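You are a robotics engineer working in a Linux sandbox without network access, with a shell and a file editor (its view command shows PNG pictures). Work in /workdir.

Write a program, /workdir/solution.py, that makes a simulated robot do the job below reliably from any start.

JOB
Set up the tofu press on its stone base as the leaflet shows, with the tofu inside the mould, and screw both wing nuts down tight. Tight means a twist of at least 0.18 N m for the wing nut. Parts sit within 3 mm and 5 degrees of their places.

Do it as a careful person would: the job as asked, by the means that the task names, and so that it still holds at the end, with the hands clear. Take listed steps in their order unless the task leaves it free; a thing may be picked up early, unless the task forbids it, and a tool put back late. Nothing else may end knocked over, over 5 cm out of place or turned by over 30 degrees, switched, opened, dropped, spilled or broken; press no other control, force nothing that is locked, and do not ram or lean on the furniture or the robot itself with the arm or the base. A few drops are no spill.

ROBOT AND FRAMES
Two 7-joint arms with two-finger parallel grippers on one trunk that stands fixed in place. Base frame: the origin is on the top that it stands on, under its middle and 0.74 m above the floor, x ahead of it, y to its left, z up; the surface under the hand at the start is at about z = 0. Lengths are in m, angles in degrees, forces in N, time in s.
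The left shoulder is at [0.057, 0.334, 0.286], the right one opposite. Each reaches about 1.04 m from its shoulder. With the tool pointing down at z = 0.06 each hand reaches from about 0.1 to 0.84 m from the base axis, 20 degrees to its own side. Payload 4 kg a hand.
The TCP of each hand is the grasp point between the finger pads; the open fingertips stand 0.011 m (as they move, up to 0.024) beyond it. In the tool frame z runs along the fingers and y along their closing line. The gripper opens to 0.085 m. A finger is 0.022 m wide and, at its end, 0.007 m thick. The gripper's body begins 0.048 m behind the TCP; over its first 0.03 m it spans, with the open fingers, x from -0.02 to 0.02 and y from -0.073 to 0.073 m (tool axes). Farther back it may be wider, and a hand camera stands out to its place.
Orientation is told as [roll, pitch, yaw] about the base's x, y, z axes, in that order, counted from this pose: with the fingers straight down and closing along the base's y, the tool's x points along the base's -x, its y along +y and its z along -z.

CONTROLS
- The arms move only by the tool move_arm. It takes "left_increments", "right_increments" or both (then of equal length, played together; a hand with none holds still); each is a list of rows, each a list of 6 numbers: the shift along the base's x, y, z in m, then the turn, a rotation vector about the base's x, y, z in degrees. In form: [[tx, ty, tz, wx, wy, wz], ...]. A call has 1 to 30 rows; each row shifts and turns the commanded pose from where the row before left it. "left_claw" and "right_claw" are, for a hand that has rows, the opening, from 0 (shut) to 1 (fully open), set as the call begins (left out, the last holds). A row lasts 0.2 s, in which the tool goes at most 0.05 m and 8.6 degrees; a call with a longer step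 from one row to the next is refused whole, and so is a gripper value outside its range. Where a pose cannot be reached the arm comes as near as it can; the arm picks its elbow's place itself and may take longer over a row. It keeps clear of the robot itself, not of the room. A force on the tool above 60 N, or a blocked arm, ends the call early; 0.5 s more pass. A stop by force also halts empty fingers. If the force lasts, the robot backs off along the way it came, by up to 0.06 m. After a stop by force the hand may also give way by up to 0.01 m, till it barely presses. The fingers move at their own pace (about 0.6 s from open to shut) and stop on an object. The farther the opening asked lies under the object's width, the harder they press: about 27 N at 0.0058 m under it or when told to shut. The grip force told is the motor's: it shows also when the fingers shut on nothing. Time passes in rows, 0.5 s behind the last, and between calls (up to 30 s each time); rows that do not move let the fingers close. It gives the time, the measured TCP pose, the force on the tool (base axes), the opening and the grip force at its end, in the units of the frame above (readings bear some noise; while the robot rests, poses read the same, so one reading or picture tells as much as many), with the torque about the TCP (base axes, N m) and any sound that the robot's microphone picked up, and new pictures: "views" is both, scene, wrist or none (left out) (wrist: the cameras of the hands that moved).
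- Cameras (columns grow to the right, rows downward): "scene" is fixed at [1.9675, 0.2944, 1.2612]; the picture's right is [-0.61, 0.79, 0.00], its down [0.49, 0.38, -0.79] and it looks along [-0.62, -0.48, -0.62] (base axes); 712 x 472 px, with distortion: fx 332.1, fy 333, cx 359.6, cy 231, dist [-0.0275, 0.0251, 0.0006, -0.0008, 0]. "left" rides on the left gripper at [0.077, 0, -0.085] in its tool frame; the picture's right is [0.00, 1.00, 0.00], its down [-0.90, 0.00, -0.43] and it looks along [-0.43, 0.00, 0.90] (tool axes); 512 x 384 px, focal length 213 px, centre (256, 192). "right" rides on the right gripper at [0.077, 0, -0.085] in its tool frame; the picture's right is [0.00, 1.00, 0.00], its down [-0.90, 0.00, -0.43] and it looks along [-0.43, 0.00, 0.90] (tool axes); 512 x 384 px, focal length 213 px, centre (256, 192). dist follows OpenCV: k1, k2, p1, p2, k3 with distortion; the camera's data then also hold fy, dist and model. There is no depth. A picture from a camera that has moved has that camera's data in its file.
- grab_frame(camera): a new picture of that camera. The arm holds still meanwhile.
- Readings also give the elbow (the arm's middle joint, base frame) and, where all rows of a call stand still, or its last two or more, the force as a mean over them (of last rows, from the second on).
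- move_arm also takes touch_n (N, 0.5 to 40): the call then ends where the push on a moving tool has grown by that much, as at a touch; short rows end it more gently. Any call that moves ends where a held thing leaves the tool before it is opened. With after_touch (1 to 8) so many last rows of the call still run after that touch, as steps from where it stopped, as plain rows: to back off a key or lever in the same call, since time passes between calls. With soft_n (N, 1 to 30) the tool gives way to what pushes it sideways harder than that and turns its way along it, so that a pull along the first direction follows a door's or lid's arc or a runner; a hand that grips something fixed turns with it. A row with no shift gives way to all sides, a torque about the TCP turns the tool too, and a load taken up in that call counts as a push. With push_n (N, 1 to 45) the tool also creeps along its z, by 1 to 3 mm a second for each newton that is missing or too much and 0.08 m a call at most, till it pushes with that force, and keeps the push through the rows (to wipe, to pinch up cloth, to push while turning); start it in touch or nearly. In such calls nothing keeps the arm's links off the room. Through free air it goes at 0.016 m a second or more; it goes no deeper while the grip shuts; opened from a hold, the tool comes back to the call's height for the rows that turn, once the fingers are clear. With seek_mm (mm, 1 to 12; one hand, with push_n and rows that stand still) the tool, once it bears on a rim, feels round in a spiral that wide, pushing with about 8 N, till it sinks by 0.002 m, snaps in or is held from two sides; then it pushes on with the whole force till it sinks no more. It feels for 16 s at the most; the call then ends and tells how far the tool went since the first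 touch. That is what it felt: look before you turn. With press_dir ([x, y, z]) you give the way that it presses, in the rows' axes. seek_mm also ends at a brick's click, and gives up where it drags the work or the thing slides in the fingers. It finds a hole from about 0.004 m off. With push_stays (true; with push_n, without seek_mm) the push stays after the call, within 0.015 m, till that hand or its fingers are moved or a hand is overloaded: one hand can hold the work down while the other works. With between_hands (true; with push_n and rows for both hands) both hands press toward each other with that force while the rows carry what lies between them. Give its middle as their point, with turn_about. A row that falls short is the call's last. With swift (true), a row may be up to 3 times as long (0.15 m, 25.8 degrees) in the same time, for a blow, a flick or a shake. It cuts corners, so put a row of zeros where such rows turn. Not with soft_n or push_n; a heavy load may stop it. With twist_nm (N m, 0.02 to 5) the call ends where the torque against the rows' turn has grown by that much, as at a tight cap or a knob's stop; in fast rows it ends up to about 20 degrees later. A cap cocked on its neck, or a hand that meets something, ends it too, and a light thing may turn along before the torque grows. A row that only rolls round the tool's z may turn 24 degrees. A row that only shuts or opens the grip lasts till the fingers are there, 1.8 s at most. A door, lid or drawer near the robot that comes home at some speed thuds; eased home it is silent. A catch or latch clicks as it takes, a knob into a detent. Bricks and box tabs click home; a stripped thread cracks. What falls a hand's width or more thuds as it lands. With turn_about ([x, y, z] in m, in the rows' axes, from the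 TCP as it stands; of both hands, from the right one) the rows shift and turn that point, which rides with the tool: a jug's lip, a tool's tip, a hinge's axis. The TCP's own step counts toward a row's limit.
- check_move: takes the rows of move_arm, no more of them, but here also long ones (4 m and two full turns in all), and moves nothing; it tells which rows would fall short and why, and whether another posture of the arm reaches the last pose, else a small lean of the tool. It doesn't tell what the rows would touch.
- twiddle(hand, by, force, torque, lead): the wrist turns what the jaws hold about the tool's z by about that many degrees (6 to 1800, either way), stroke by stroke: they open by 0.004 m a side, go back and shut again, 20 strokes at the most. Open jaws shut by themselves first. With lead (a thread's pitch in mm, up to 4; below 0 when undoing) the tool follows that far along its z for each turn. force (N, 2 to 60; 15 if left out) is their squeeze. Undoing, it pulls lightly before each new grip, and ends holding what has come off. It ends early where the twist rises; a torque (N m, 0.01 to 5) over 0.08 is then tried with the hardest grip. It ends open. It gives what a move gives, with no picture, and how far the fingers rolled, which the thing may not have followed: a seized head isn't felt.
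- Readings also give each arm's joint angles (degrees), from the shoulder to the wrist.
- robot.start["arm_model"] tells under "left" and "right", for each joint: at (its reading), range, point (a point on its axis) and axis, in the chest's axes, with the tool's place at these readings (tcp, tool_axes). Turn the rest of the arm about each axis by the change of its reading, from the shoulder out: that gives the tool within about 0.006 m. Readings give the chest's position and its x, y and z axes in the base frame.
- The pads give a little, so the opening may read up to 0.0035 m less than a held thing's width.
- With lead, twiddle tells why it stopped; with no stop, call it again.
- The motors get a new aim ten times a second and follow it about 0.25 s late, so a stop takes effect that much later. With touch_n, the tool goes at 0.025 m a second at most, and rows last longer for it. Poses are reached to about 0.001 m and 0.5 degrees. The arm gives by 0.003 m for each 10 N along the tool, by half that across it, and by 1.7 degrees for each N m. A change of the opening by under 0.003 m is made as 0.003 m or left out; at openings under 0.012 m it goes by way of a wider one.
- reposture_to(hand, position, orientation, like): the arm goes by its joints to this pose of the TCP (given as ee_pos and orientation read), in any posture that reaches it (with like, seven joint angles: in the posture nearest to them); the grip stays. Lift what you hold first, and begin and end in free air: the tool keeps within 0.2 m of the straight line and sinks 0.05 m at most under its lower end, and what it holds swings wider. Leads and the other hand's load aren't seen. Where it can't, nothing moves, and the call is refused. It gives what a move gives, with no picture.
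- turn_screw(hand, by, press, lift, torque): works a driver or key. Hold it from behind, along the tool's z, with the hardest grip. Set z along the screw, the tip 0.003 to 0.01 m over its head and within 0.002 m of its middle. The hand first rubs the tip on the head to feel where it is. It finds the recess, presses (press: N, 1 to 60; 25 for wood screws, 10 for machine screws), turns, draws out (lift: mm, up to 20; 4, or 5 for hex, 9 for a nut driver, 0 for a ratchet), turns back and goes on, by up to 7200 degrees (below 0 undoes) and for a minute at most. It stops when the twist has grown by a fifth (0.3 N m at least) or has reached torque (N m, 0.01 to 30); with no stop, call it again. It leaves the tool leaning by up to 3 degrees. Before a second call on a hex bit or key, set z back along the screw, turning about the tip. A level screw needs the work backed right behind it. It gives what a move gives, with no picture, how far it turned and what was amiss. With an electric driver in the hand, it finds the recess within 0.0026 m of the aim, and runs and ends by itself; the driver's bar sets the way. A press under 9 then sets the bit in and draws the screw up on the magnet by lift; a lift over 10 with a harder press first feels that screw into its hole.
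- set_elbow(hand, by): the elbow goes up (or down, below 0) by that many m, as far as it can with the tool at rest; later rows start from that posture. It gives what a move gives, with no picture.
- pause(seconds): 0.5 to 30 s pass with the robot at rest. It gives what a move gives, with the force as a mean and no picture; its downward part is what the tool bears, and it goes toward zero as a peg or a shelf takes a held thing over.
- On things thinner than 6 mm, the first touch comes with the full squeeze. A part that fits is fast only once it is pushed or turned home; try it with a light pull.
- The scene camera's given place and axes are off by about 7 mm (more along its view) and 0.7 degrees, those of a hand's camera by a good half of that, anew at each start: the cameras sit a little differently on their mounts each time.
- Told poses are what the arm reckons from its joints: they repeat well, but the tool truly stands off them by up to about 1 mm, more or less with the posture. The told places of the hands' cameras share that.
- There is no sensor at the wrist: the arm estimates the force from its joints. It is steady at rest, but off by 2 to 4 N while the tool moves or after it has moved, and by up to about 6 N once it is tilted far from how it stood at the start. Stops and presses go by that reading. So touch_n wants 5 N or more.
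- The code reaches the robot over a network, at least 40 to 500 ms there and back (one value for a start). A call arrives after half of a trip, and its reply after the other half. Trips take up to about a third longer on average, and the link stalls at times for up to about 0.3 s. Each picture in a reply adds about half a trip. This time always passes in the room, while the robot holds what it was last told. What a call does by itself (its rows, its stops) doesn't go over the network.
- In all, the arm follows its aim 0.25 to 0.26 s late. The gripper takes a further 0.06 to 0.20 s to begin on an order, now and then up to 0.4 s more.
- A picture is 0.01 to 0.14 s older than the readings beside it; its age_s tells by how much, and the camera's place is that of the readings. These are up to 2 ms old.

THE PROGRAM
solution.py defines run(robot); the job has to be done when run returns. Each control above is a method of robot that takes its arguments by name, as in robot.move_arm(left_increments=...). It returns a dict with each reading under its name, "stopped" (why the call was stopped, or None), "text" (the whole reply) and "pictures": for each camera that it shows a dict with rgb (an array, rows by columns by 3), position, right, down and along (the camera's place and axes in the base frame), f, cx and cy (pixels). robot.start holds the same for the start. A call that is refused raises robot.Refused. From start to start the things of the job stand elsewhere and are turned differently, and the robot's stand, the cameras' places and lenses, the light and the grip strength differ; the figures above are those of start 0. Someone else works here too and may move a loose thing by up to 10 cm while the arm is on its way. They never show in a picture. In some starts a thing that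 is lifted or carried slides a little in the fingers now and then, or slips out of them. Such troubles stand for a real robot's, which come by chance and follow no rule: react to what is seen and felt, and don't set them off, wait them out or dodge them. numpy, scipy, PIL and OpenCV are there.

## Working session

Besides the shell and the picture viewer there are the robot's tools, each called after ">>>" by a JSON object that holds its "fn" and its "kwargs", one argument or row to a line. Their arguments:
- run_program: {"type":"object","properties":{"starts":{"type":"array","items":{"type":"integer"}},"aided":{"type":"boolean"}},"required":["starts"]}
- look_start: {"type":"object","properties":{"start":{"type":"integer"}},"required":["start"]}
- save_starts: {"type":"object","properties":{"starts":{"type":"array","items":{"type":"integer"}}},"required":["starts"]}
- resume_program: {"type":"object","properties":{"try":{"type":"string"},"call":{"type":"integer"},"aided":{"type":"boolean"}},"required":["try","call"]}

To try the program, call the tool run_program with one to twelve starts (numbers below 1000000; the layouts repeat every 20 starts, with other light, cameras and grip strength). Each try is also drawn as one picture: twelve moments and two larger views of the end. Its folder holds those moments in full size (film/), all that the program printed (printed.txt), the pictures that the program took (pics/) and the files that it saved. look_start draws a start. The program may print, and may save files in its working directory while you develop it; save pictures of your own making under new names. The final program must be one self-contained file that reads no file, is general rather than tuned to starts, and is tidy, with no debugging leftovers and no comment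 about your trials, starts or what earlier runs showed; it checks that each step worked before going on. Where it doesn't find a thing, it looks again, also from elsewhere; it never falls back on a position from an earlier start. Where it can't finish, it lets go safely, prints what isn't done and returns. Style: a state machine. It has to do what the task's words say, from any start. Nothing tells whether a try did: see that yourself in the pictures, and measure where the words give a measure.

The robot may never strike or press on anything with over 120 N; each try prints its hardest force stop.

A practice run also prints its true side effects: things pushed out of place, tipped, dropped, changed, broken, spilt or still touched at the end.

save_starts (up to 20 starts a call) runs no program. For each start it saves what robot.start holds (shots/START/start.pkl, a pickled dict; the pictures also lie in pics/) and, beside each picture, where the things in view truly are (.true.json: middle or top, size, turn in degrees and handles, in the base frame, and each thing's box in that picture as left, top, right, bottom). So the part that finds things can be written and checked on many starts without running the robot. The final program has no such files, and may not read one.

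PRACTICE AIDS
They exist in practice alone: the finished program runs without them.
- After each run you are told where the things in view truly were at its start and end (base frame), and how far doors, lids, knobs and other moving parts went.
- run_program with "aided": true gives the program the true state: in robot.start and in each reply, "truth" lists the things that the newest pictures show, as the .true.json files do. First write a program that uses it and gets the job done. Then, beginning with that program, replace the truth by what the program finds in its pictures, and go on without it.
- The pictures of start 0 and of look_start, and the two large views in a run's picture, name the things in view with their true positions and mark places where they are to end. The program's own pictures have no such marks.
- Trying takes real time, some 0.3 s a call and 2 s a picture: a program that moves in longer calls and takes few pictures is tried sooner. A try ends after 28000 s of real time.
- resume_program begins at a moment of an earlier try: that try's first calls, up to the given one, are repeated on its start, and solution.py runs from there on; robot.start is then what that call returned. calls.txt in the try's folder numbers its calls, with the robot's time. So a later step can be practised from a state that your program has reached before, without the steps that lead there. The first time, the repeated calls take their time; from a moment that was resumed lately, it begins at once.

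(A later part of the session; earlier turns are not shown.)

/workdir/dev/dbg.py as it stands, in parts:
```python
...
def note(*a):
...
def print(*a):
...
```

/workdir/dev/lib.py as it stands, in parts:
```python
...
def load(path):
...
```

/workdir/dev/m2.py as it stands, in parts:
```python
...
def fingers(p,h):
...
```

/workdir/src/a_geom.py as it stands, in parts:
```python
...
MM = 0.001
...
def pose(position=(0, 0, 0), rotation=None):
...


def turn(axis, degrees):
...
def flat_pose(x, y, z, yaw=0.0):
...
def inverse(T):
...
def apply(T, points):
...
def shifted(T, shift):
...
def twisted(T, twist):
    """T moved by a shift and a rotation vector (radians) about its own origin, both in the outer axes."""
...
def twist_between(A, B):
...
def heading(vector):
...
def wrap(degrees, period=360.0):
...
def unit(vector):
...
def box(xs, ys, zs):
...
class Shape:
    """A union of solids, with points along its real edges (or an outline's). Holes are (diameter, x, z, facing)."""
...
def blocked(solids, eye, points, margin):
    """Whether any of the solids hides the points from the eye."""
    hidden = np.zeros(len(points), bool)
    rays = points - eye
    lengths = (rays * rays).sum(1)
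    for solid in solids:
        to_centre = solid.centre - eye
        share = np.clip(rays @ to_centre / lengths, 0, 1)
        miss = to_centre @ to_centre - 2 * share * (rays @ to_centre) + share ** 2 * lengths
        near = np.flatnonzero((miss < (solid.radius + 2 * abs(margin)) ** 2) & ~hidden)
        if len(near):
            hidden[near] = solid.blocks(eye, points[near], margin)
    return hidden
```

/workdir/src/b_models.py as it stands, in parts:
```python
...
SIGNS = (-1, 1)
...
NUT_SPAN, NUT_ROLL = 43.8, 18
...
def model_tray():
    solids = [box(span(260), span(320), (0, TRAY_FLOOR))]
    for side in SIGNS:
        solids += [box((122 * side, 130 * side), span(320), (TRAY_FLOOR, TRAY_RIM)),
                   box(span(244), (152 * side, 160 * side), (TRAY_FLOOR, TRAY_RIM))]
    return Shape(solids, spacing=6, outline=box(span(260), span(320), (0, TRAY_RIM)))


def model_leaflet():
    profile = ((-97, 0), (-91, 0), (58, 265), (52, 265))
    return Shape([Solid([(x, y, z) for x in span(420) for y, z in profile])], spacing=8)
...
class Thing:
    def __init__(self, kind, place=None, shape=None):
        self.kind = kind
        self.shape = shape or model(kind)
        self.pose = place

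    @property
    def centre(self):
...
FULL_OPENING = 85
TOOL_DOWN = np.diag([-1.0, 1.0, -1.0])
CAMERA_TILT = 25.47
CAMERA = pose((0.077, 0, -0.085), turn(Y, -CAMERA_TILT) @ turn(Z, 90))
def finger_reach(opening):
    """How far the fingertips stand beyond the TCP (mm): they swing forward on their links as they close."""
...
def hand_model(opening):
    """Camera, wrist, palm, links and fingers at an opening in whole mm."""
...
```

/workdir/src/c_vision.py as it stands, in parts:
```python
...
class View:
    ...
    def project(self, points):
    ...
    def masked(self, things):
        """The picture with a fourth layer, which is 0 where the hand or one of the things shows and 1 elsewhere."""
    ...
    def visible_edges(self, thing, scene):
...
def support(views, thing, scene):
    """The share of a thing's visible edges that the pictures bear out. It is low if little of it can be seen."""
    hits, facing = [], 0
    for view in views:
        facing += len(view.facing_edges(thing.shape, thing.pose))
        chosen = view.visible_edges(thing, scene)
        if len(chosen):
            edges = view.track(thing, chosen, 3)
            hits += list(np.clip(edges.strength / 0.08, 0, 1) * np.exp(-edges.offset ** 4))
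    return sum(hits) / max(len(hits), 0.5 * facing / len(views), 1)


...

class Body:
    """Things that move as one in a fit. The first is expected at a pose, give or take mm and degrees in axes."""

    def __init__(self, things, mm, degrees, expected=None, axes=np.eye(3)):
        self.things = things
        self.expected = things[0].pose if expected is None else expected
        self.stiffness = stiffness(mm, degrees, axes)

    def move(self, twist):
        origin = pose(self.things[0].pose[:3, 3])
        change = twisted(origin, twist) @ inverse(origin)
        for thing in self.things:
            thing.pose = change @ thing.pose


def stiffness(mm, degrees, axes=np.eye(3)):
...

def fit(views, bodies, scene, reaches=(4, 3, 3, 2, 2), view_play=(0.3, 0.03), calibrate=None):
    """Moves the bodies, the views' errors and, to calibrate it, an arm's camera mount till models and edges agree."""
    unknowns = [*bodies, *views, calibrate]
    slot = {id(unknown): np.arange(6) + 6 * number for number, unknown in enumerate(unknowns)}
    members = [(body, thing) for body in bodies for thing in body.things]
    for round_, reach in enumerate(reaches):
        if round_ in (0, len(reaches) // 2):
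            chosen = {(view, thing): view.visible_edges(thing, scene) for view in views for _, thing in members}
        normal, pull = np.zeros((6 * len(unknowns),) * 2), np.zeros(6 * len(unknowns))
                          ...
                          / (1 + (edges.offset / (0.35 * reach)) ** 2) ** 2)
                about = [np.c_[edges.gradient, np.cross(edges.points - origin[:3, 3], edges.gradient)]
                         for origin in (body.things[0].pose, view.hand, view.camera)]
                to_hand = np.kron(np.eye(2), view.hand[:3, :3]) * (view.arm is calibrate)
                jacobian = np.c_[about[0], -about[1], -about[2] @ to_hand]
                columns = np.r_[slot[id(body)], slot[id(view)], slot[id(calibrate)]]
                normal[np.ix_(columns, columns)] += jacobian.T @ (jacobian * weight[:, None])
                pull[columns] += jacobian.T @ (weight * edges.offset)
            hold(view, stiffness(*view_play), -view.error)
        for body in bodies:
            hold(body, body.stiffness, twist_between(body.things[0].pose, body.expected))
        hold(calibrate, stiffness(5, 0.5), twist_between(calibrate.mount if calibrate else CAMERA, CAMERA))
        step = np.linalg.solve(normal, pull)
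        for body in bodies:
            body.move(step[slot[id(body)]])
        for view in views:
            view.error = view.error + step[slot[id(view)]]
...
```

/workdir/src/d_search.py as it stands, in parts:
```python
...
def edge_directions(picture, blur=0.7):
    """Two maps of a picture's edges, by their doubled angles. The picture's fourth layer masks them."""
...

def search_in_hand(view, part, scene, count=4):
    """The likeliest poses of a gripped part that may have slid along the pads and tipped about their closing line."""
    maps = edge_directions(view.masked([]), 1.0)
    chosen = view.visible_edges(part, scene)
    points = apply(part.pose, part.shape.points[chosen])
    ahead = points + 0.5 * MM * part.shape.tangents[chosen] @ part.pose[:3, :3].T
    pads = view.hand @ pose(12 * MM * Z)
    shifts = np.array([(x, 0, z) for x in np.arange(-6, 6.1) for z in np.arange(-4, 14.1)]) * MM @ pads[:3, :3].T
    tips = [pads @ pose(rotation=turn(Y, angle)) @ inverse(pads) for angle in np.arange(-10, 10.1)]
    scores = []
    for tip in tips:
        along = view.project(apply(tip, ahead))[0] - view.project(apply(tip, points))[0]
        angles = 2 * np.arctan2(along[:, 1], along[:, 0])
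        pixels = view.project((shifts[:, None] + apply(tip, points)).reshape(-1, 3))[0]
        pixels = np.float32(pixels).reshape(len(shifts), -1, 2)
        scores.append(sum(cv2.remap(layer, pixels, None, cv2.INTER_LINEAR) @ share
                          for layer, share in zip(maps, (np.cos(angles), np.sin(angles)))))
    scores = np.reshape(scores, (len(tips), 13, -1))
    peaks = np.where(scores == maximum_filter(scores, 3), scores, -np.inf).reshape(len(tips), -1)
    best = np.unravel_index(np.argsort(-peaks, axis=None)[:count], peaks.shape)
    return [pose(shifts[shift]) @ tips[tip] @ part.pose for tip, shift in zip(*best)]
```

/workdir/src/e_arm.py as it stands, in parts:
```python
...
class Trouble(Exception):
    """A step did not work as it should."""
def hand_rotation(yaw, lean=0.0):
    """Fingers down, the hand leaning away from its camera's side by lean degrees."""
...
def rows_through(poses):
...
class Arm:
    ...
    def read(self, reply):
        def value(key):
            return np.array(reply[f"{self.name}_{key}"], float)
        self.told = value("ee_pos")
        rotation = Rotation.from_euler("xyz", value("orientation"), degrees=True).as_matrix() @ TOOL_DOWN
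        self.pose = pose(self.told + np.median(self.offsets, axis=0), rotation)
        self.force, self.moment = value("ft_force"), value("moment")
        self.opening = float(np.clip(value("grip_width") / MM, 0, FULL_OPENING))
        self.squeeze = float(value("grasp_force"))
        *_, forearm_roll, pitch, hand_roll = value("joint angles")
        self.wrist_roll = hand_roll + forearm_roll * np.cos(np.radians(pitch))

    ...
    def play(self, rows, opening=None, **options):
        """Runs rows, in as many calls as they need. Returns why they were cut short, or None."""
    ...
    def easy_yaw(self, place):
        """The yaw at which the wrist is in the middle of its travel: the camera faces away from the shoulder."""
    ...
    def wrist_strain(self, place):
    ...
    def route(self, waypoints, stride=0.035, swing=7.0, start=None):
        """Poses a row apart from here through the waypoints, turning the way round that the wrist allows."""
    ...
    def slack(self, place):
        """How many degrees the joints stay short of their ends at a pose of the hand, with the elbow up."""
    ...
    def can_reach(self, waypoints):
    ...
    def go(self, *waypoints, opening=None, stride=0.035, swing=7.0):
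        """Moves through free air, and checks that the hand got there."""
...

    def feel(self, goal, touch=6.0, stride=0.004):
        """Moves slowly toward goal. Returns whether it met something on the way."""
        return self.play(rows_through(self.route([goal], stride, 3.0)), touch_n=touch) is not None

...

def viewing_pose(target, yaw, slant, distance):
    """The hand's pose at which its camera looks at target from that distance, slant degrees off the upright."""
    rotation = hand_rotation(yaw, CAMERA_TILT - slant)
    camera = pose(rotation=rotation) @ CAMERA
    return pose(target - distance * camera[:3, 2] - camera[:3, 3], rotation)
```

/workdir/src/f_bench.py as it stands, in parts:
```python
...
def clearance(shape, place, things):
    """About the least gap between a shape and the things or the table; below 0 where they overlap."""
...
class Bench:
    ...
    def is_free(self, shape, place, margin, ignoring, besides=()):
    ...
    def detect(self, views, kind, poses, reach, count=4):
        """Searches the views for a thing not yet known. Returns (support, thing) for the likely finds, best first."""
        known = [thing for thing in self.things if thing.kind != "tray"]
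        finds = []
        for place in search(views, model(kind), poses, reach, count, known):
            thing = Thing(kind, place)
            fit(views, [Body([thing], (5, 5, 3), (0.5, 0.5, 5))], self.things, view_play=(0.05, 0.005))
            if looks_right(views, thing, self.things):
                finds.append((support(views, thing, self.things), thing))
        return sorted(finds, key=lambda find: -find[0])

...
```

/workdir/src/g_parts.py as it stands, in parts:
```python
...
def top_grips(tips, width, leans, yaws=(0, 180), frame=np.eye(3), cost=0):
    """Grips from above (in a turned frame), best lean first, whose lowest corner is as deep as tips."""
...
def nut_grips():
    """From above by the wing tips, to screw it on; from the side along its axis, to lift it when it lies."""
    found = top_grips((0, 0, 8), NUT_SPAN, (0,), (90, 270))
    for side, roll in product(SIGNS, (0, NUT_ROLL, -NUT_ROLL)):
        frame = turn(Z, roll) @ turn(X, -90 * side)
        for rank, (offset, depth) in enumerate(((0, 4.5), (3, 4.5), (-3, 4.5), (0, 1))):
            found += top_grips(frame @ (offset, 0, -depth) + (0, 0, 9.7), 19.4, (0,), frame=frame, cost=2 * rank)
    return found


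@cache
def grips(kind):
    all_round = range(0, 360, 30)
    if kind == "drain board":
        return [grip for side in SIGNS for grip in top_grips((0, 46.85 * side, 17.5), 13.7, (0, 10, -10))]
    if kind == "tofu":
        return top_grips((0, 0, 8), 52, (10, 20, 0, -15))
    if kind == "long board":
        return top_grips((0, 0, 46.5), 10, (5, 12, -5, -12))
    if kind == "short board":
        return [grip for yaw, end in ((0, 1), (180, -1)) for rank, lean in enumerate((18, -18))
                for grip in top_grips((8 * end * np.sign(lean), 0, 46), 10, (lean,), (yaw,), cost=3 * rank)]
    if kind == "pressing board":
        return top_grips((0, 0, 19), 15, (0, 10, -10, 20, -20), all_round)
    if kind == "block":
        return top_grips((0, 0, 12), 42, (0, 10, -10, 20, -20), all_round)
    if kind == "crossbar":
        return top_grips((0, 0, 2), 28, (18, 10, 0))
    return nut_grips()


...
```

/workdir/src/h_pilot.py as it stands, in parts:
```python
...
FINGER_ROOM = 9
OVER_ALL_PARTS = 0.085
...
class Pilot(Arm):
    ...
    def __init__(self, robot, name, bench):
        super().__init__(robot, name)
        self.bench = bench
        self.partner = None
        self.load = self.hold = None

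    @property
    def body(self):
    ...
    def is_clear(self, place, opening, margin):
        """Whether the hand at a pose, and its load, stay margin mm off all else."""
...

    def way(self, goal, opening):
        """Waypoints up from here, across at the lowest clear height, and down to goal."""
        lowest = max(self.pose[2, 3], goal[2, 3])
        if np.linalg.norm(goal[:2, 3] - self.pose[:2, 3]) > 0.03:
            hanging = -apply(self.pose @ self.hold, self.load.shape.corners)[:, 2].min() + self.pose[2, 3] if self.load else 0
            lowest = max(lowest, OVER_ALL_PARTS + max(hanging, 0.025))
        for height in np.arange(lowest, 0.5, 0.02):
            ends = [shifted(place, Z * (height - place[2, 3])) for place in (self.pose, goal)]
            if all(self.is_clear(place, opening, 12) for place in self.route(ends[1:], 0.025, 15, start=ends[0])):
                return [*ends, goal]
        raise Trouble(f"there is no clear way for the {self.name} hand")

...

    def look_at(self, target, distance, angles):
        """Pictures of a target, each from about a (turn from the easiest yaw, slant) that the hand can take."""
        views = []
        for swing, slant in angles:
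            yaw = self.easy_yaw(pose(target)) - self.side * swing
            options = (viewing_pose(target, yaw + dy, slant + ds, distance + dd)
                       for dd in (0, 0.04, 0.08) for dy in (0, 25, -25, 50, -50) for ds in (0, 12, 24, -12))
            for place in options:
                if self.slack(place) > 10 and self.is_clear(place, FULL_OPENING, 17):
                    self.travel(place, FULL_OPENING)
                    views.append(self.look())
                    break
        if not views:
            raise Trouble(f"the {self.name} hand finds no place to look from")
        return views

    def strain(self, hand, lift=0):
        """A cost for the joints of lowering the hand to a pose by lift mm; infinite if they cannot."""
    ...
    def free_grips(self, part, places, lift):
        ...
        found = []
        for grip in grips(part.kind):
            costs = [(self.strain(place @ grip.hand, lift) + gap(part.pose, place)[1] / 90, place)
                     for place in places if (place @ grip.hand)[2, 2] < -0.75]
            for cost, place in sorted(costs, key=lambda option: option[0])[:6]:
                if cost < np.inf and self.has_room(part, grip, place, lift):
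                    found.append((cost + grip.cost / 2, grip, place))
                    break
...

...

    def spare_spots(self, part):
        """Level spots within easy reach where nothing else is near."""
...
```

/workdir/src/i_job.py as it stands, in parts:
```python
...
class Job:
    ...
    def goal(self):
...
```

View /workdir/v/s.png

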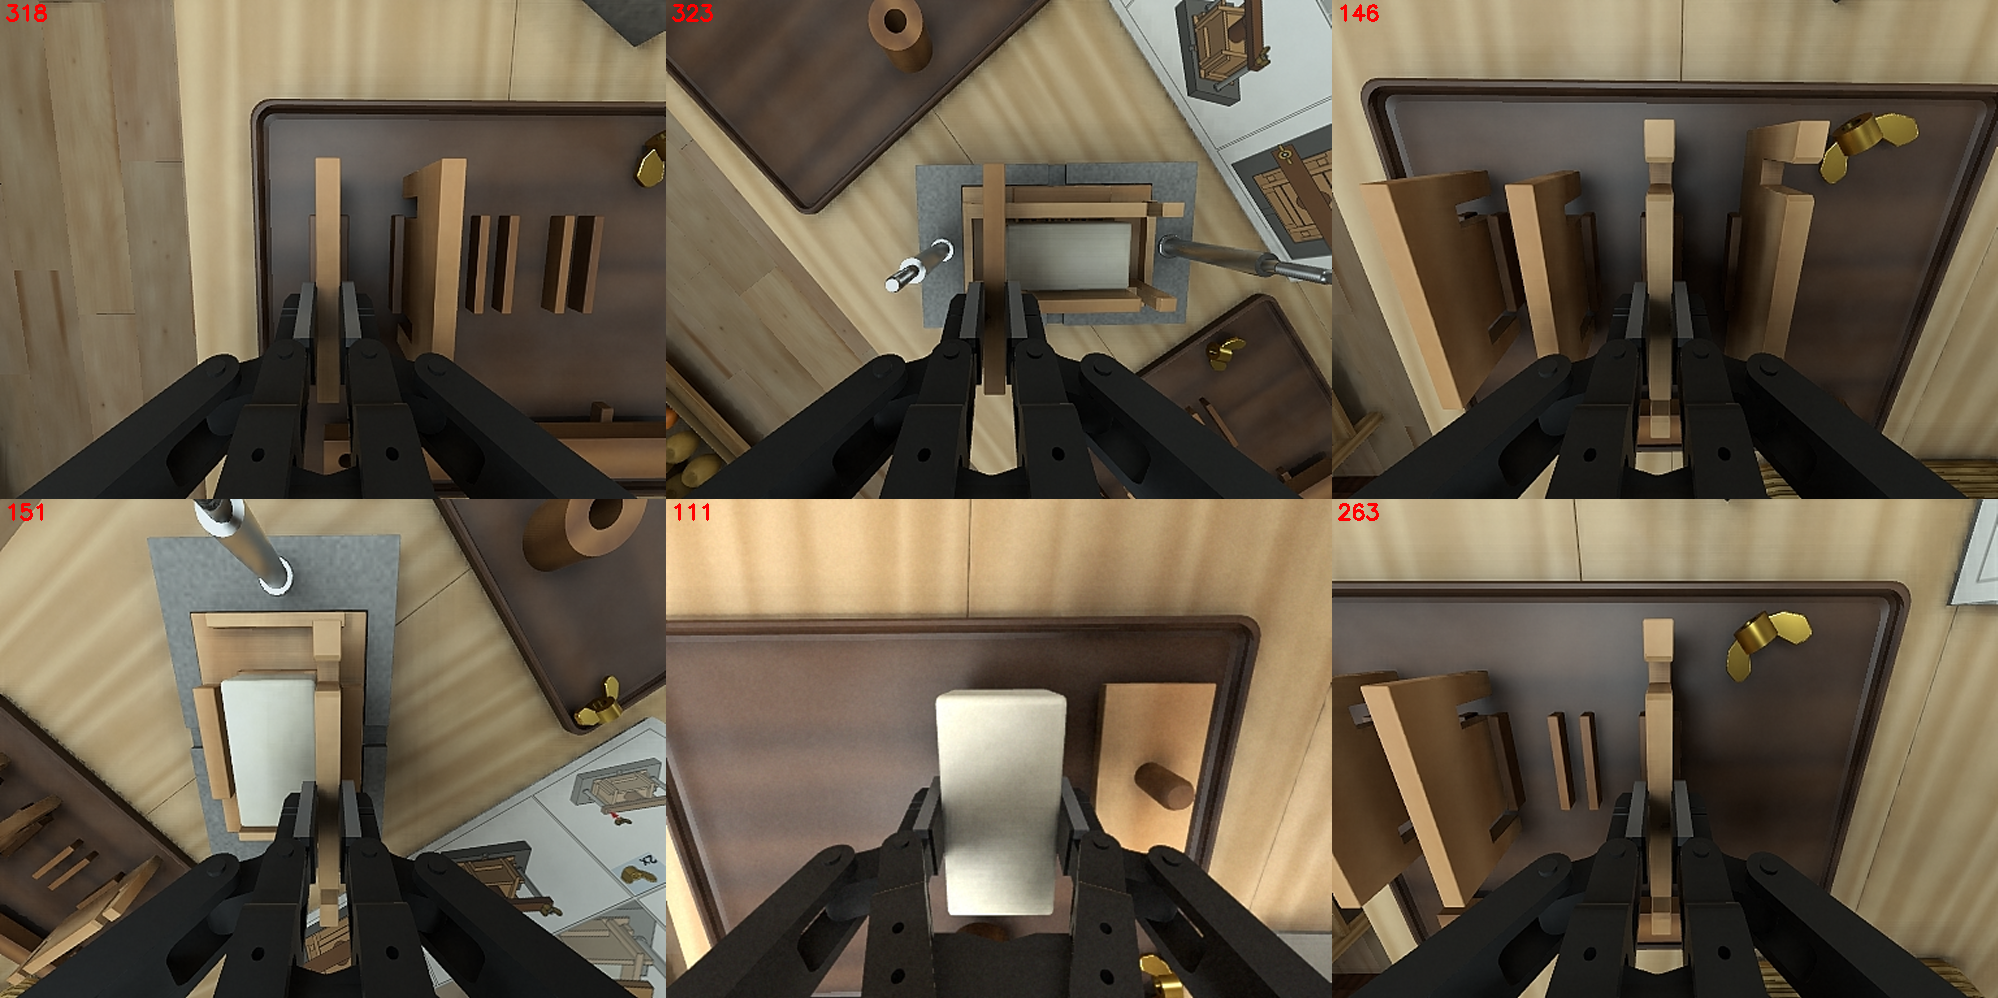

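```bash
cd /workdir
python - <<'EOF'
import pickle,numpy as np
np.set_printoptions(precision=2,suppress=True,linewidth=170)
for s in (11,13):
    P,R=pickle.load(open(f'runs/025_start{s}/log.pkl','rb'))
    for n in sorted(P):
        h,p,t,st=P[n]
        if h=='left' and n<46: print(s,n,np.int32(st['left_joint angles']),np.array(st['left_ee_pos']),np.int32(st['left_orientation']),np.array(st['left_elbow']))
st=pickle.load(open('shots/0/start.pkl','rb'))
for j in st['arm_model']['left']['joints'] if 'joints' in st['arm_model']['left'] else st['arm_model']['left'].items(): print(j)
EOF
grep -a check: runs/025_start11/notes.txt | head -1
```

```text
11 31 [141 -39  94  83  31  93 100] [0.46 0.24 0.32] [ 0  7 35] [0.27 0.48 0.62]
11 34 [153 -25 109  88  18  77  45] [0.44 0.13 0.33] [ 0  7 89] [0.22 0.39 0.67]
11 37 [147 -19 124  88  14  73  16] [0.49 0.23 0.33] [  0   7 140] [0.18 0.39 0.68]
11 40 [ 173  -38  125   80   32   77 -117] [0.51 0.11 0.24] [   0    0 -111] [0.32 0.34 0.62]
11 43 [173 -42 109  86  49  76 -71] [0.51 0.07 0.25] [   0   10 -176] [0.34 0.35 0.6 ]
13 31 [141 -38  95  83  31  92 101] [0.46 0.24 0.32] [ 0  7 35] [0.27 0.48 0.62]
13 34 [154 -24 111  88  18  77  46] [0.44 0.13 0.33] [ 0  7 89] [0.22 0.39 0.67]
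13 37 [147 -19 124  88  13  73  17] [0.49 0.23 0.33] [  0   7 139] [0.18 0.39 0.68]
13 41 [157 -42 103  70  34  96  99] [0.51 0.18 0.33] [ 0  7 35] [0.32 0.43 0.6 ]
13 44 [171 -34 118  73  24  83  41] [0.49 0.07 0.33] [ 0  7 89] [0.29 0.35 0.64]
('at', [-38.46, 24.62, -66.17, 86.35, 22.53, 83.7, 151.72])
('range', [[-175.0, 175.0], [-126.0, 126.0], [-175.0, 175.0], [2.0, 145.0], [-175.0, 175.0], [-117.0, 117.0], [-175.0, 175.0]])
('point', [[0.06, 0.33, -0.1283], [0.0567, 0.3342, 0.0], [0.1213, 0.3937, 0.1913], [0.1874, 0.4429, 0.385], [0.3674, 0.3396, 0.3645], [0.46, 0.2896, 0.3528], [0.4599, 0.2894, 0.1853]])
('axis', [[0.0, 0.0, -1.0], [-0.622, 0.7831, 0.0], [0.3262, 0.2591, 0.9091], [0.3999, 0.8336, -0.3811], [0.8756, -0.4704, -0.1101], [0.4732, 0.8809, -0.0003], [-0.0005, -0.0001, -1.0]])
('slides', [False, False, False, False, False, False, False])
('tcp', [0.4598, 0.2894, 0.0433])
('tool_axes', [[-1.0, -0.0005, 0.0005], [-0.0005, 1.0, -0.0001], [-0.0005, -0.0001, -1.0]])
  44    check: left hand would fall short: row 2, 3, 4 (row 2: joint 1 at its end (1 is at the shoulder); short by 0.024 m and 19.0 degrees; another posture of the arm reaches the last pose)
```

```bash
cd /workdir && python - <<'EOF'
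import pickle,numpy as np,glob
np.set_printoptions(precision=2,suppress=True,linewidth=170)
for s in range(20):
    st=pickle.load(open(f'shots/{s}/start.pkl','rb'))
    print(s,*[str(np.int32(st[h+'_joint angles']))+str(np.array(st[h+'_ee_pos'])) for h in ('left','right')])
EOF
S=1.3 python dev/show.py 025_start4 489 496 499 502 513 515
```

```text
0 [-38  24 -66  86  22  83 151][0.46 0.29 0.33] [ 37  17  -6  87   2  75 135][ 0.37 -0.04  0.3 ]
1 [ -7  14 -39  87   9  80 148][0.42 0.18 0.33] [ -7  17 -43  82  11  85 144][ 0.43 -0.16  0.35]
2 [  30   25   53   78  -20   86 -158][0.52 0.35 0.33] [  9  23 -32  80  12  79 138][ 0.45 -0.1   0.31]
3 [-13  26 -42  86  18  74 149][0.5  0.22 0.27] [ -1  20 -40  81  13  83 140][ 0.44 -0.14  0.34]
4 [ -3  11 -29  91   6  78 153][0.41 0.2  0.32] [-25  32 -64  84  29  80 140][ 0.49 -0.23  0.29]
5 [ -8  13 -35  98   8  70 151][0.41 0.2  0.28] [ -4  19 -41  90  13  75 141][ 0.43 -0.16  0.29]
6 [ -4  16 -34  95   9  71 148][0.42 0.18 0.28] [-26  32 -67  81  29  85 140][ 0.49 -0.23  0.31]
7 [-18  27 -50  84  21  78 146][0.5  0.22 0.29] [  0  22 -37  92  14  70 139][ 0.44 -0.14  0.26]
8 [-18  28 -52  81  22  80 145][0.5  0.22 0.3 ] [-26  33 -54  85  27  75 149][ 0.52 -0.28  0.26]
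9 [-10  22 -32  89  12  71 156][0.49 0.24 0.26] [ 32  15 -11  88   3  75 135][ 0.37 -0.06  0.31]
10 [-39  25 -69  82  23  88 151][0.46 0.29 0.35] [ -5  20 -40  94  13  70 141][ 0.43 -0.16  0.27]
11 [121 -34  71 103  32  89 126][0.37 0.27 0.32] [ 29  12 -13  86   2  81 137][ 0.37 -0.08  0.34]
12 [  0  18 -35  88  11  76 143][0.43 0.15 0.31] [-25  31 -62  85  28  79 141][ 0.49 -0.23  0.28]
13 [124 -42  81  99  42  88 133][0.44 0.32 0.29] [-40  32 -65  85  29  80 153][ 0.5  -0.33  0.28]
14 [  1  24 -38  91  16  69 136][0.44 0.13 0.25] [-38  32 -78  84  31  88 141][ 0.47 -0.27  0.33]
15 [-36  29 -83  94  29  83 129][0.41 0.21 0.31] [-16  29 -52  81  23  79 144][ 0.5  -0.21  0.29]
16 [-35  26 -65  87  24  81 148][0.47 0.28 0.31] [ 26  12 -15  87   3  80 137][ 0.37 -0.08  0.34]
17 [-28  25 -60  80  22  86 149][0.48 0.26 0.34] [  0  20 -38  87  13  76 140][ 0.44 -0.14  0.3 ]
18 [-40  27 -82 100  28  77 132][0.4  0.23 0.29] [ 29  12 -12  84   2  83 137][ 0.37 -0.07  0.35]
19 [-35  25 -67  80  23  88 149][0.47 0.28 0.35] [ 36  22   6  82  -2  75 150][ 0.45 -0.08  0.28]
```

View /workdir/v/s.png

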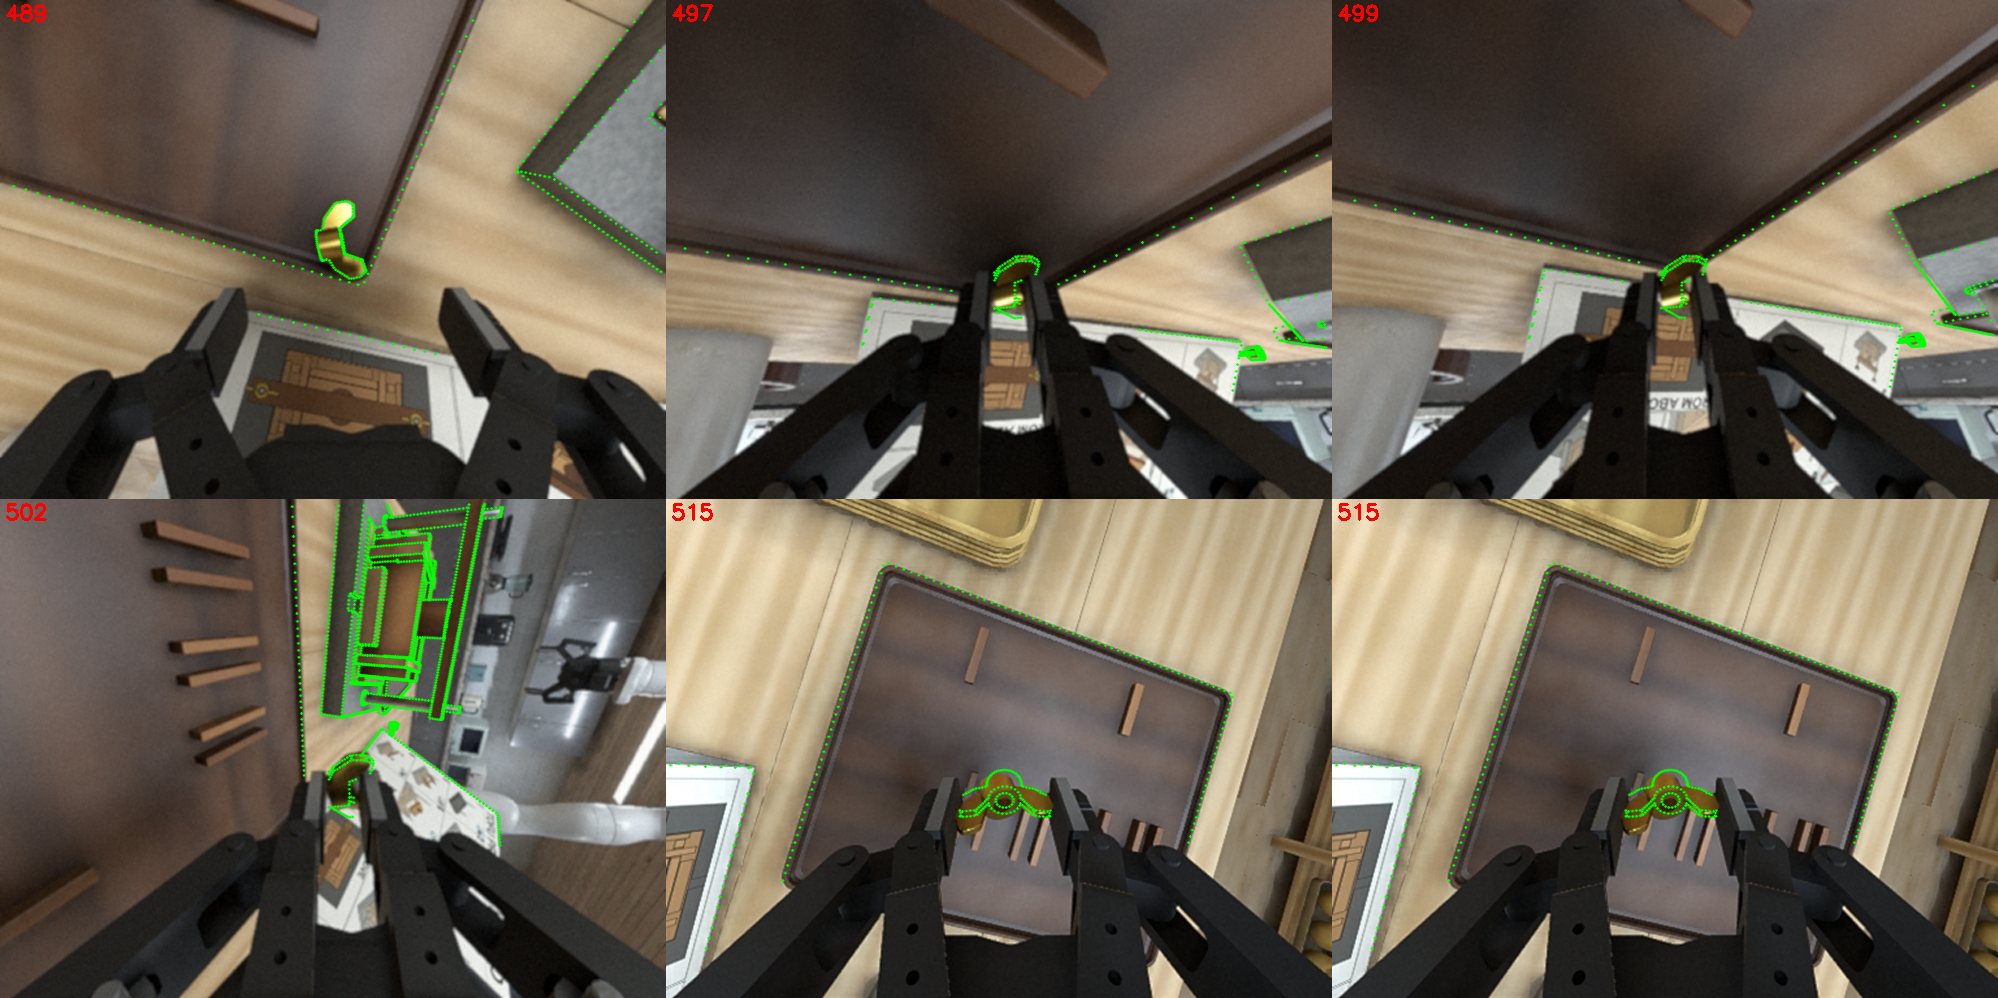

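```bash
cd /workdir && ./n 025_start6 495 530 "$(cat X)" | cut -c1-140; grep -ah "pick [01]" runs/025_start{2,9}/notes.txt | cut -c1-90 | sed -n '2p;11,12p;19,22p'; S=2.5 C=130,110,390,330 python dev/show.py 025_start6 500p 503 506 522 538
```

```text
 497 INSPECT crossbar 0.80 [-0.01 -0.33 0.03] [0.42 0.29 0.03] T[-1 1 0]/0
 503 examine 0.67 [387.65 165.93 13.79] [-0.26 0.97 0.] T[-2 0 0]/90
 503 plan [('left', 'pass on', 6, 56, [517, 267, 101]), ('right', 'fit', 0, 61, [465, -129, 141])]
 510 pick 0.79 [-0.11 -0.5 0.12] 12.10 39.90 [-0.1 0.3 0.9]
 510 PRINT wing nut: the fingers did not close on it
 519 examine 0.65 [383.95 163.9 13.7] [-0.26 0.96 -0.] T[-2 0 0]/90
 519 plan [('left', 'pass on', 6, 56, [517, 267, 101]), ('right', 'fit', 0, 61, [465, -129, 141])]
 526 pick 0.72 [-0.16 0.22 0.99] 12.10 40.10 [0.7 -0.3 2.8]
 526 PRINT wing nut: the fingers did not close on it
 111 pick 0.86 [-0.41  0.2   0.1 ] 46.50 2.80 [-0.8 -1.8  1.1]
 104 pick 0.89 [0.18 0.06 0.48] 44.50 3.90 [-0.7  0.3  2.5]
 141 pick 0.93 [-0.64  0.25 -0.14] 10.00 44.70 [-0.5  0.3  0.2]
 458 pick 0.76 [0.28 0.02 0.16] 18.90 44.90 [-0.4  2.1  2.3]
 471 pick 0.50 [-0.2   0.28  0.12] 43.60 45.00 [-1.5  0.7 -1.7]
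 615 pick 0.57 [ 0.29 -0.09  0.19] 19.60 45.20 [ 0.3  1.7 -1. ]
```

View /workdir/v/s.png

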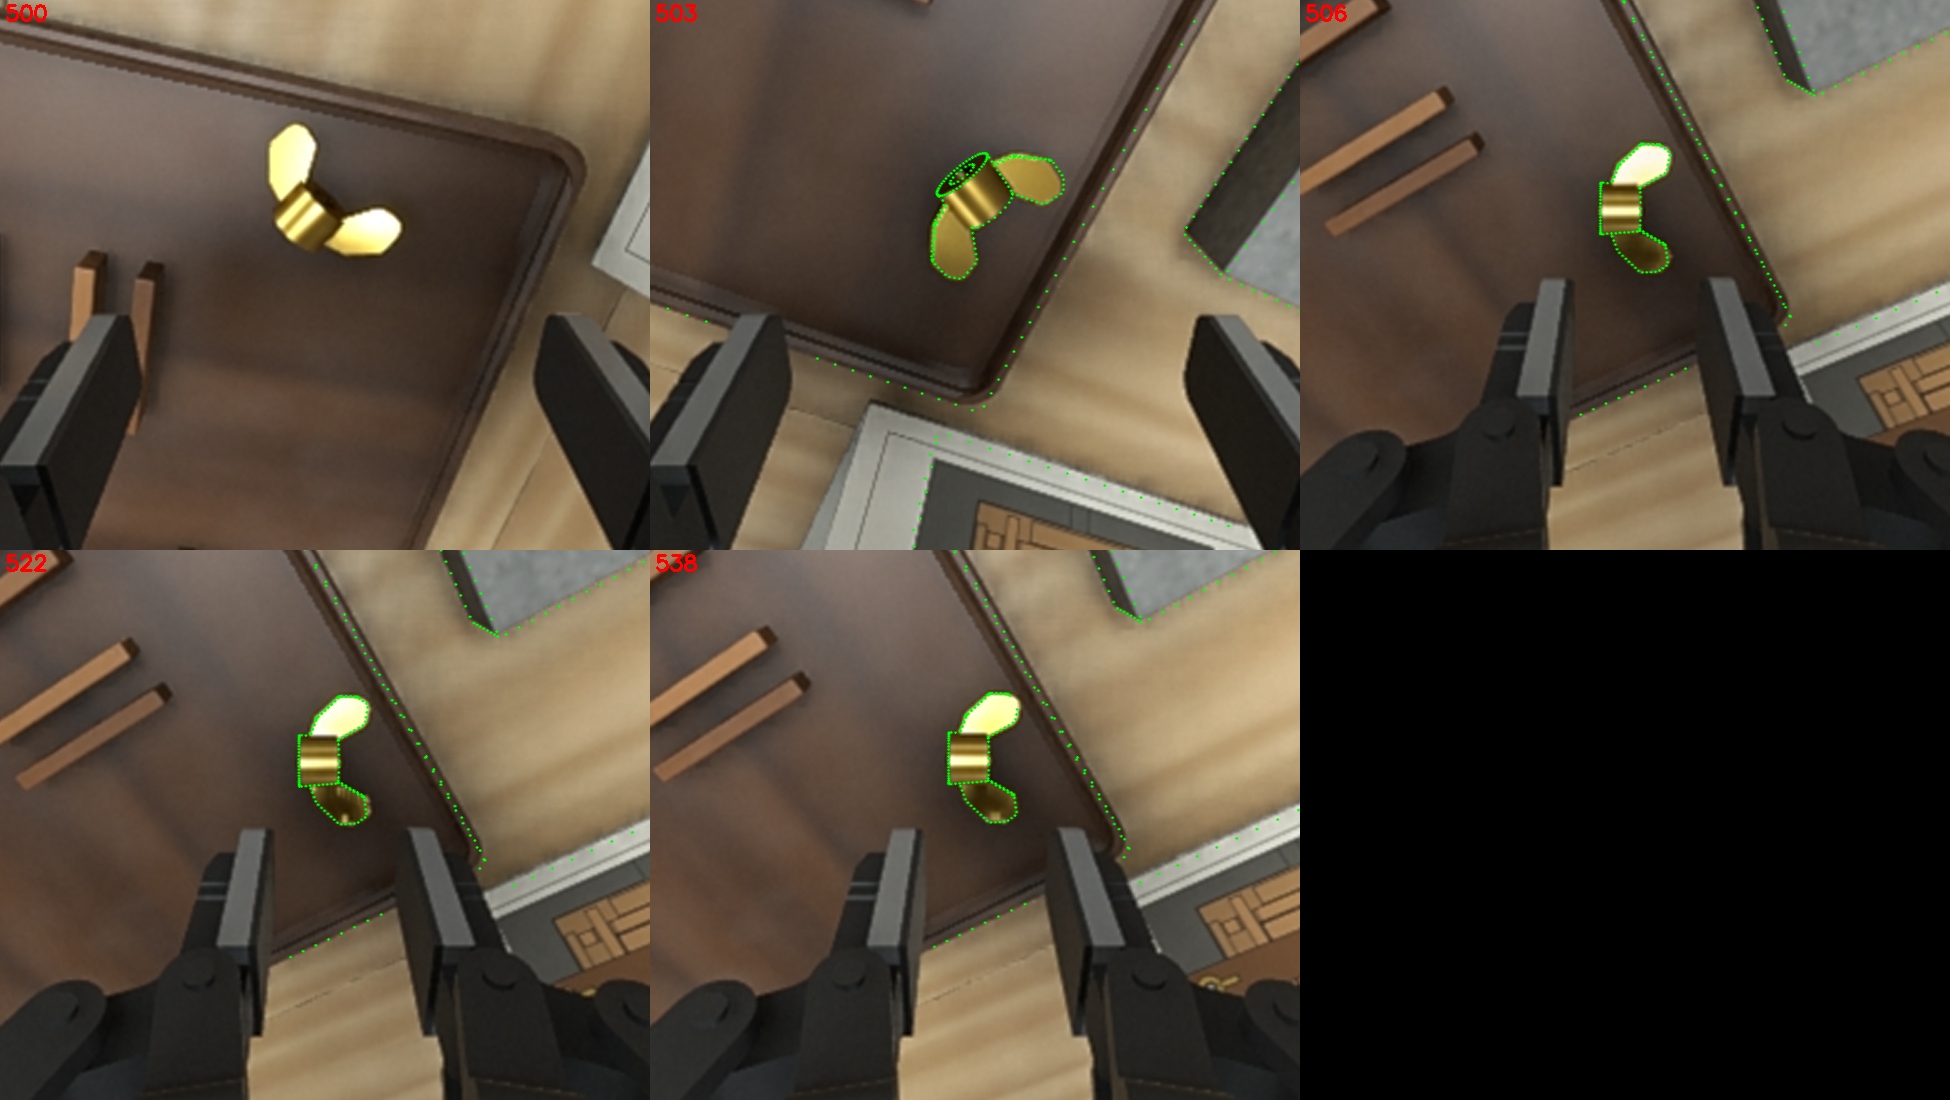

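```bash
cd /workdir && cp -r src dev/src_v2 && python - <<'EOF'
def sub(path, old, new):
    s=open(path).read(); assert s.count(old)==1,(path,old,s.count(old)); open(path,'w').write(s.replace(old,new))
def between(path, a, b, new):
    s=open(path).read(); i=s.index(a); j=s.index(b,i) if b else len(s); open(path,'w').write(s[:i]+new+s[j:])

sub('src/a_geom.py','''    """Whether any of the solids hides the points from the eye."""''','''    """Whether any of the solids, but for one that the eye is in, hides the points from the eye."""''')
sub('src/a_geom.py','''        if len(near):
            hidden[near]''','''        if len(near) and solid.depth(eye[None])[0] < 0:
            hidden[near]''')
sub('src/c_vision.py','''        for view in views:
            shown =''','''        for view, play in zip(views, np.broadcast_to(view_play, (len(views), 2))):
            shown =''')
sub('src/c_vision.py','stiffness(*view_play)','stiffness(*play)')
sub('src/c_vision.py','''class Body:''','''# How far (mm, degrees) a view's pose may give way in a fit.
RIGID, FIRM, LOOSE = (0.01, 0.001), (0.3, 0.03), (2.5, 0.25)


class Body:''')
sub('src/c_vision.py','view_play=(0.3, 0.03)','view_play=FIRM')
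between('src/d_search.py','def search_in_hand',None,'''def likely_slides(views, part, hand, scene, count=3):
    """The likeliest poses of a gripped part that may have slid along the pads and tipped about their closing line."""
    pads = hand @ pose(15 * MM * Z)
    xs, zs = np.arange(-8, 8.1), np.arange(-6, 13.1)
    shifts = np.array([(x, 0, z) for x in xs for z in zs]) * MM @ pads[:3, :3].T
    step = np.degrees(1.4 * MM / part.shape.radius)
    tips = [pads @ pose(rotation=turn(Y, step * steps)) @ inverse(pads) for steps in range(-12, 13)]
    scores = np.zeros((len(tips), len(shifts)))
    for view in views:
        maps = edge_directions(view.masked([]), 1.0)
        chosen = view.visible_edges(part, scene)
        chosen = chosen[::1 + len(chosen) // 200]
        for score, tip in zip(scores, tips if len(chosen) else []):
            points = apply(tip @ part.pose, part.shape.points[chosen])
            ahead = apply(tip @ part.pose, part.shape.points[chosen] + 0.5 * MM * part.shape.tangents[chosen])
            angles = 2 * np.arctan2(*(view.project(ahead)[0] - view.project(points)[0]).T[::-1])
            pixels = np.float32(view.project((shifts[:, None] + points).reshape(-1, 3))[0]).reshape(len(shifts), -1, 2)
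            for layer, share in zip(maps, (np.cos(angles), np.sin(angles))):
                score += cv2.remap(layer, pixels, None, cv2.INTER_LINEAR) @ share / len(chosen)
    tops = maximum_filter(scores.reshape(len(tips), len(xs), len(zs)), 3).reshape(scores.shape)
    best = np.unravel_index(np.argsort(-scores * (scores == tops), axis=None)[:count], scores.shape)
    return [pose(shifts[shift]) @ tips[tip] @ part.pose for tip, shift in zip(*best)]


def find_in_hand(views, part, hand, scene):
    """Fits a gripped part anew, preferring the pose that it was thought to have. Returns whether it has slid."""
    fits = []
    for place in [part.pose] + likely_slides(views, part, hand, scene):
        part.pose = place
        fit(views, [Body([part], 1.2, (1.5, 3, 2), axes=hand[:3, :3])], scene, (3, 3, 2, 2), RIGID)
        fits.append((np.mean([support([view], part, scene) for view in views]) + (0 if fits else 0.06), part.pose))
    best = np.argmax([merit for merit, _ in fits])
    note("   slides", np.array([merit for merit, _ in fits])) if best else None
    part.pose = fits[best][1]
    return best > 0
''')

sub('src/e_arm.py','''        *_, forearm_roll, pitch, hand_roll = value("joint angles")
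''','''        swivel, *_, forearm_roll, pitch, hand_roll = value("joint angles")
        self.is_tangled = abs(swivel) > 100 or abs(forearm_roll) > 110 or pitch < 0
''')
between('src/e_arm.py','def viewing_pose',None,'''def viewing_pose(target, yaw, slant, distance, roll=0, above=0):
    """The hand's pose whose camera sees target, above its axis by so many degrees, from slant degrees off upright."""
    sight = hand_rotation(yaw, CAMERA_TILT - slant) @ CAMERA[:3, :3] @ turn(Z, roll)
    return pose(target - distance * sight[:, 2], sight @ turn(X, -above)) @ inverse(CAMERA)
''')
sub('src/e_arm.py','''    def feel(self, goal''','''    def change_posture(self, place, joints):
        angles = Rotation.from_matrix(place[:3, :3] @ TOOL_DOWN).as_euler("xyz", degrees=True)
        self.read(self.robot.reposture_to(hand=self.name, position=place[:3, 3].tolist(), orientation=angles.tolist(),
                                          like=joints))

    def feel(self, goal''')
sub('src/f_bench.py','view_play=(0.05, 0.005)','view_play=RIGID')

between('src/g_parts.py','    for side, roll in product(SIGNS, (0, NUT_ROLL','@cache\ndef grips','''    for side in SIGNS:
        for cost, (roll, depth) in enumerate(((0, 6), (0, 4), (NUT_ROLL, 6.5), (-NUT_ROLL, 6.5))):
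            frame = turn(Z, roll) @ turn(X, -90 * side)
            found += top_grips(frame @ (0, 0, -depth) + (0, 0, 9.7), 19.4, (0,), frame=frame, cost=2 * cost)
    return found


''')

between('src/h_pilot.py','    def way(self','    def look_at','''    def ways(self, goal, opening):
        """Waypoints up from here, across at the lowest clear height and down to goal: straight, or by an easy spot."""
        lowest = max(self.pose[2, 3], goal[2, 3])
        if np.linalg.norm(goal[:2, 3] - self.pose[:2, 3]) > 0.03:
            below = apply(self.pose @ self.hold, self.load.shape.corners)[:, 2].min() if self.load else np.inf
            lowest = max(lowest, OVER_ALL_PARTS + max(self.pose[2, 3] - below, 0.025))
        spot = pose((0.54, 0.3 * self.side, 0), self.pose[:3, :3])
        yaw = self.easy_yaw(spot) + (self.wrist_strain(self.pose) + self.wrist_strain(goal)) / 2
        for detour in ([], [spot], [pose(spot[:3, 3], hand_rotation(yaw))]):
            for height in np.arange(lowest, 0.5, 0.02):
                level = [shifted(place, Z * (height - place[2, 3])) for place in (self.pose, *detour, goal)]
                if all(self.is_clear(place, opening, 15) for place in self.route(level[1:], 0.025, 15, level[0])):
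                    yield [*level, goal]
                    break

    def travel(self, goal, opening=None):
        for afresh in (False, True):
            if afresh:
                self.untangle()
            for waypoints in self.ways(goal, opening or self.opening):
                if self.can_reach(waypoints):
                    return self.go(*waypoints, opening=opening, stride=0.02 if self.load else 0.035)
        raise Trouble(f"the {self.name} arm finds no way to its goal")

    def untangle(self):
        """Rises above all things, and goes by the joints to the posture that has the most room to move."""
        note("UNTANGLE", self.name)
        high = shifted(self.parking, 0.08 * Z)
        self.play(rows_through(self.route([shifted(self.pose, (high[2, 3] - self.pose[2, 3]) * Z)], 0.025)))
        if self.pose[2, 3] > self.parking[2, 3]:
            self.change_posture(high, [-20 * self.side, 9, 0, 90, 0, 80, 110])

    def draw_back(self, distance=0.055):
        self.go(self.pose @ pose(-distance * Z), stride=0.01)

    def park(self):
        if np.linalg.norm(self.pose[:2, 3] - self.parking[:2, 3]) > 0.01:
            self.travel(self.parking, FULL_OPENING)
        if self.is_tangled:
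            self.untangle()

    def watch_over(self, high, low):
        """Goes where it has the best side view of the load that the partner's hand is to lower from high to low."""
        part, worker = self.partner.load, self.partner.body.shape
        hands = [Thing("hand", place, worker) for place in (high, twisted(high, twist_between(high, low) / 2), low)]
        points = apply(hands[1].pose @ self.partner.hold, part.shape.points[::1 + len(part.shape.points) // 100])
        target, options = points.mean(0), []
        for yaw, slant, roll, distance in product(range(0, 360, 20), (48, 62), (0, 90, -90, 180), (0.2, 0.25, 0.3)):
            place = viewing_pose(target, yaw, slant, distance, roll, 12)
            wrists = [apply(hand, -self.HAND * Z)[1] for hand in (place, high)]
            if (wrists[0] - wrists[1]) * self.side > 0.17 and self.slack(place) > 15:
                eye = apply(place, CAMERA[:3, 3])
                hidden = np.any([blocked(cover.shape.solids, *(apply(inverse(cover.pose), p) for p in (eye, points)), 0)
                                 for cover in [hands[1]] + self.bench.press], axis=0)
                options.append(((1 - hidden.mean()) * (abs(unit(eye - target) @ high[:3, 1]) + 0.2) / distance, place))
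        for _, place in sorted(options, key=lambda option: -option[0]):
            if all(self.bench.is_free(hand_model(FULL_OPENING), shifted(place, rise * Z), 24, part, hands)
                   for rise in (0, 0.05, 0.1, 0.15)):
                note("spot", np.int32(place[:3, 3] * 1000), place[:3, 2], _)
                return self.travel(place, FULL_OPENING)
        raise Trouble(f"the {self.name} hand finds no place to watch from")

''')
sub('src/h_pilot.py','''        self.load = self.hold = None
''','''        self.load = self.hold = None
        self.parking = pose((0.40, 0.46 * self.side, 0.30), hand_rotation(90 * self.side))
''')
sub('src/h_pilot.py','''        for grip in grips(part.kind):
''','''        for grip in grips(part.kind):
            if any(grip is failed for failed in part.failed_grips):
                continue
''')
sub('src/b_models.py','''        self.pose = place
''','''        self.pose = place
        self.failed_grips = []
''')
between('src/h_pilot.py','    def spare_spots',None,'''    def spare_place(self):
        """A pose within easy reach at which the load can stand, right way up, with room for the fingers."""
        part, options = self.load, []
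        yaw = heading((self.pose @ self.hold)[:3, 0])
        for x, y, swing in product(np.arange(0.34, 0.68, 0.03), np.arange(0.14, 0.44, 0.03), range(-90, 91, 30)):
            place = flat_pose(x, y * self.side, self.bench.ground((x, y * self.side)), yaw + swing)
            options.append((self.strain(place @ inverse(self.hold), 60) + 30 * np.hypot(x - 0.5, y - 0.28), place))
        footprint = Shape([box(*(np.array([-18, 18]) + (side.min() / MM, side.max() / MM)
                                 for side in part.shape.corners.T[:2]), (2, 40))], spacing=8)
        hand = hand_model(round(self.opening + FINGER_ROOM))
        for cost, place in sorted(options, key=lambda option: option[0]):
            if (cost < np.inf and self.bench.is_free(footprint, place, 0, part)
                    and self.bench.is_free(hand, shifted(place @ inverse(self.hold), 5 * MM * Z), 4, part)):
                return place
        raise Trouble("there is no room to put it down")

    def shove(self, part):
        """Start and end for the shut fingers to push a part some 0.04 m along the ground, to where it has most room."""
        ground, options = self.bench.ground(part.centre), []
        corners = apply(part.pose, part.shape.corners) - part.centre
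        for azimuth, height in product(range(0, 360, 20), (4, 10.5)):
            ahead = turn(Z, azimuth) @ X
            room = min(clearance(part.shape, shifted(part.pose, Z + way * ahead), self.bench.raised(part)) / way
                       for way in (0.02, 0.04))
            middle = np.r_[part.centre[:2], ground + (height + finger_reach(0)) * MM]
            yaw = self.easy_yaw(pose(middle))
            rotation = hand_rotation(yaw + wrap(azimuth + 90 - yaw, 180))
            behind = (corners @ ahead).min()
            ends = [pose(middle + (behind + way) * ahead, rotation) for way in (-0.018, 0.008, 0.032)]
            if all(self.slack(end) > 8 and self.bench.is_free(hand_model(0), end, 1.5, part) for end in ends):
                options.append((room - height / 100, ends[::2]))
        if not options:
            raise Trouble("no grip is free")
        return max(options, key=lambda option: option[0])[1]
''')
EOF
```

```text
(no output)
```

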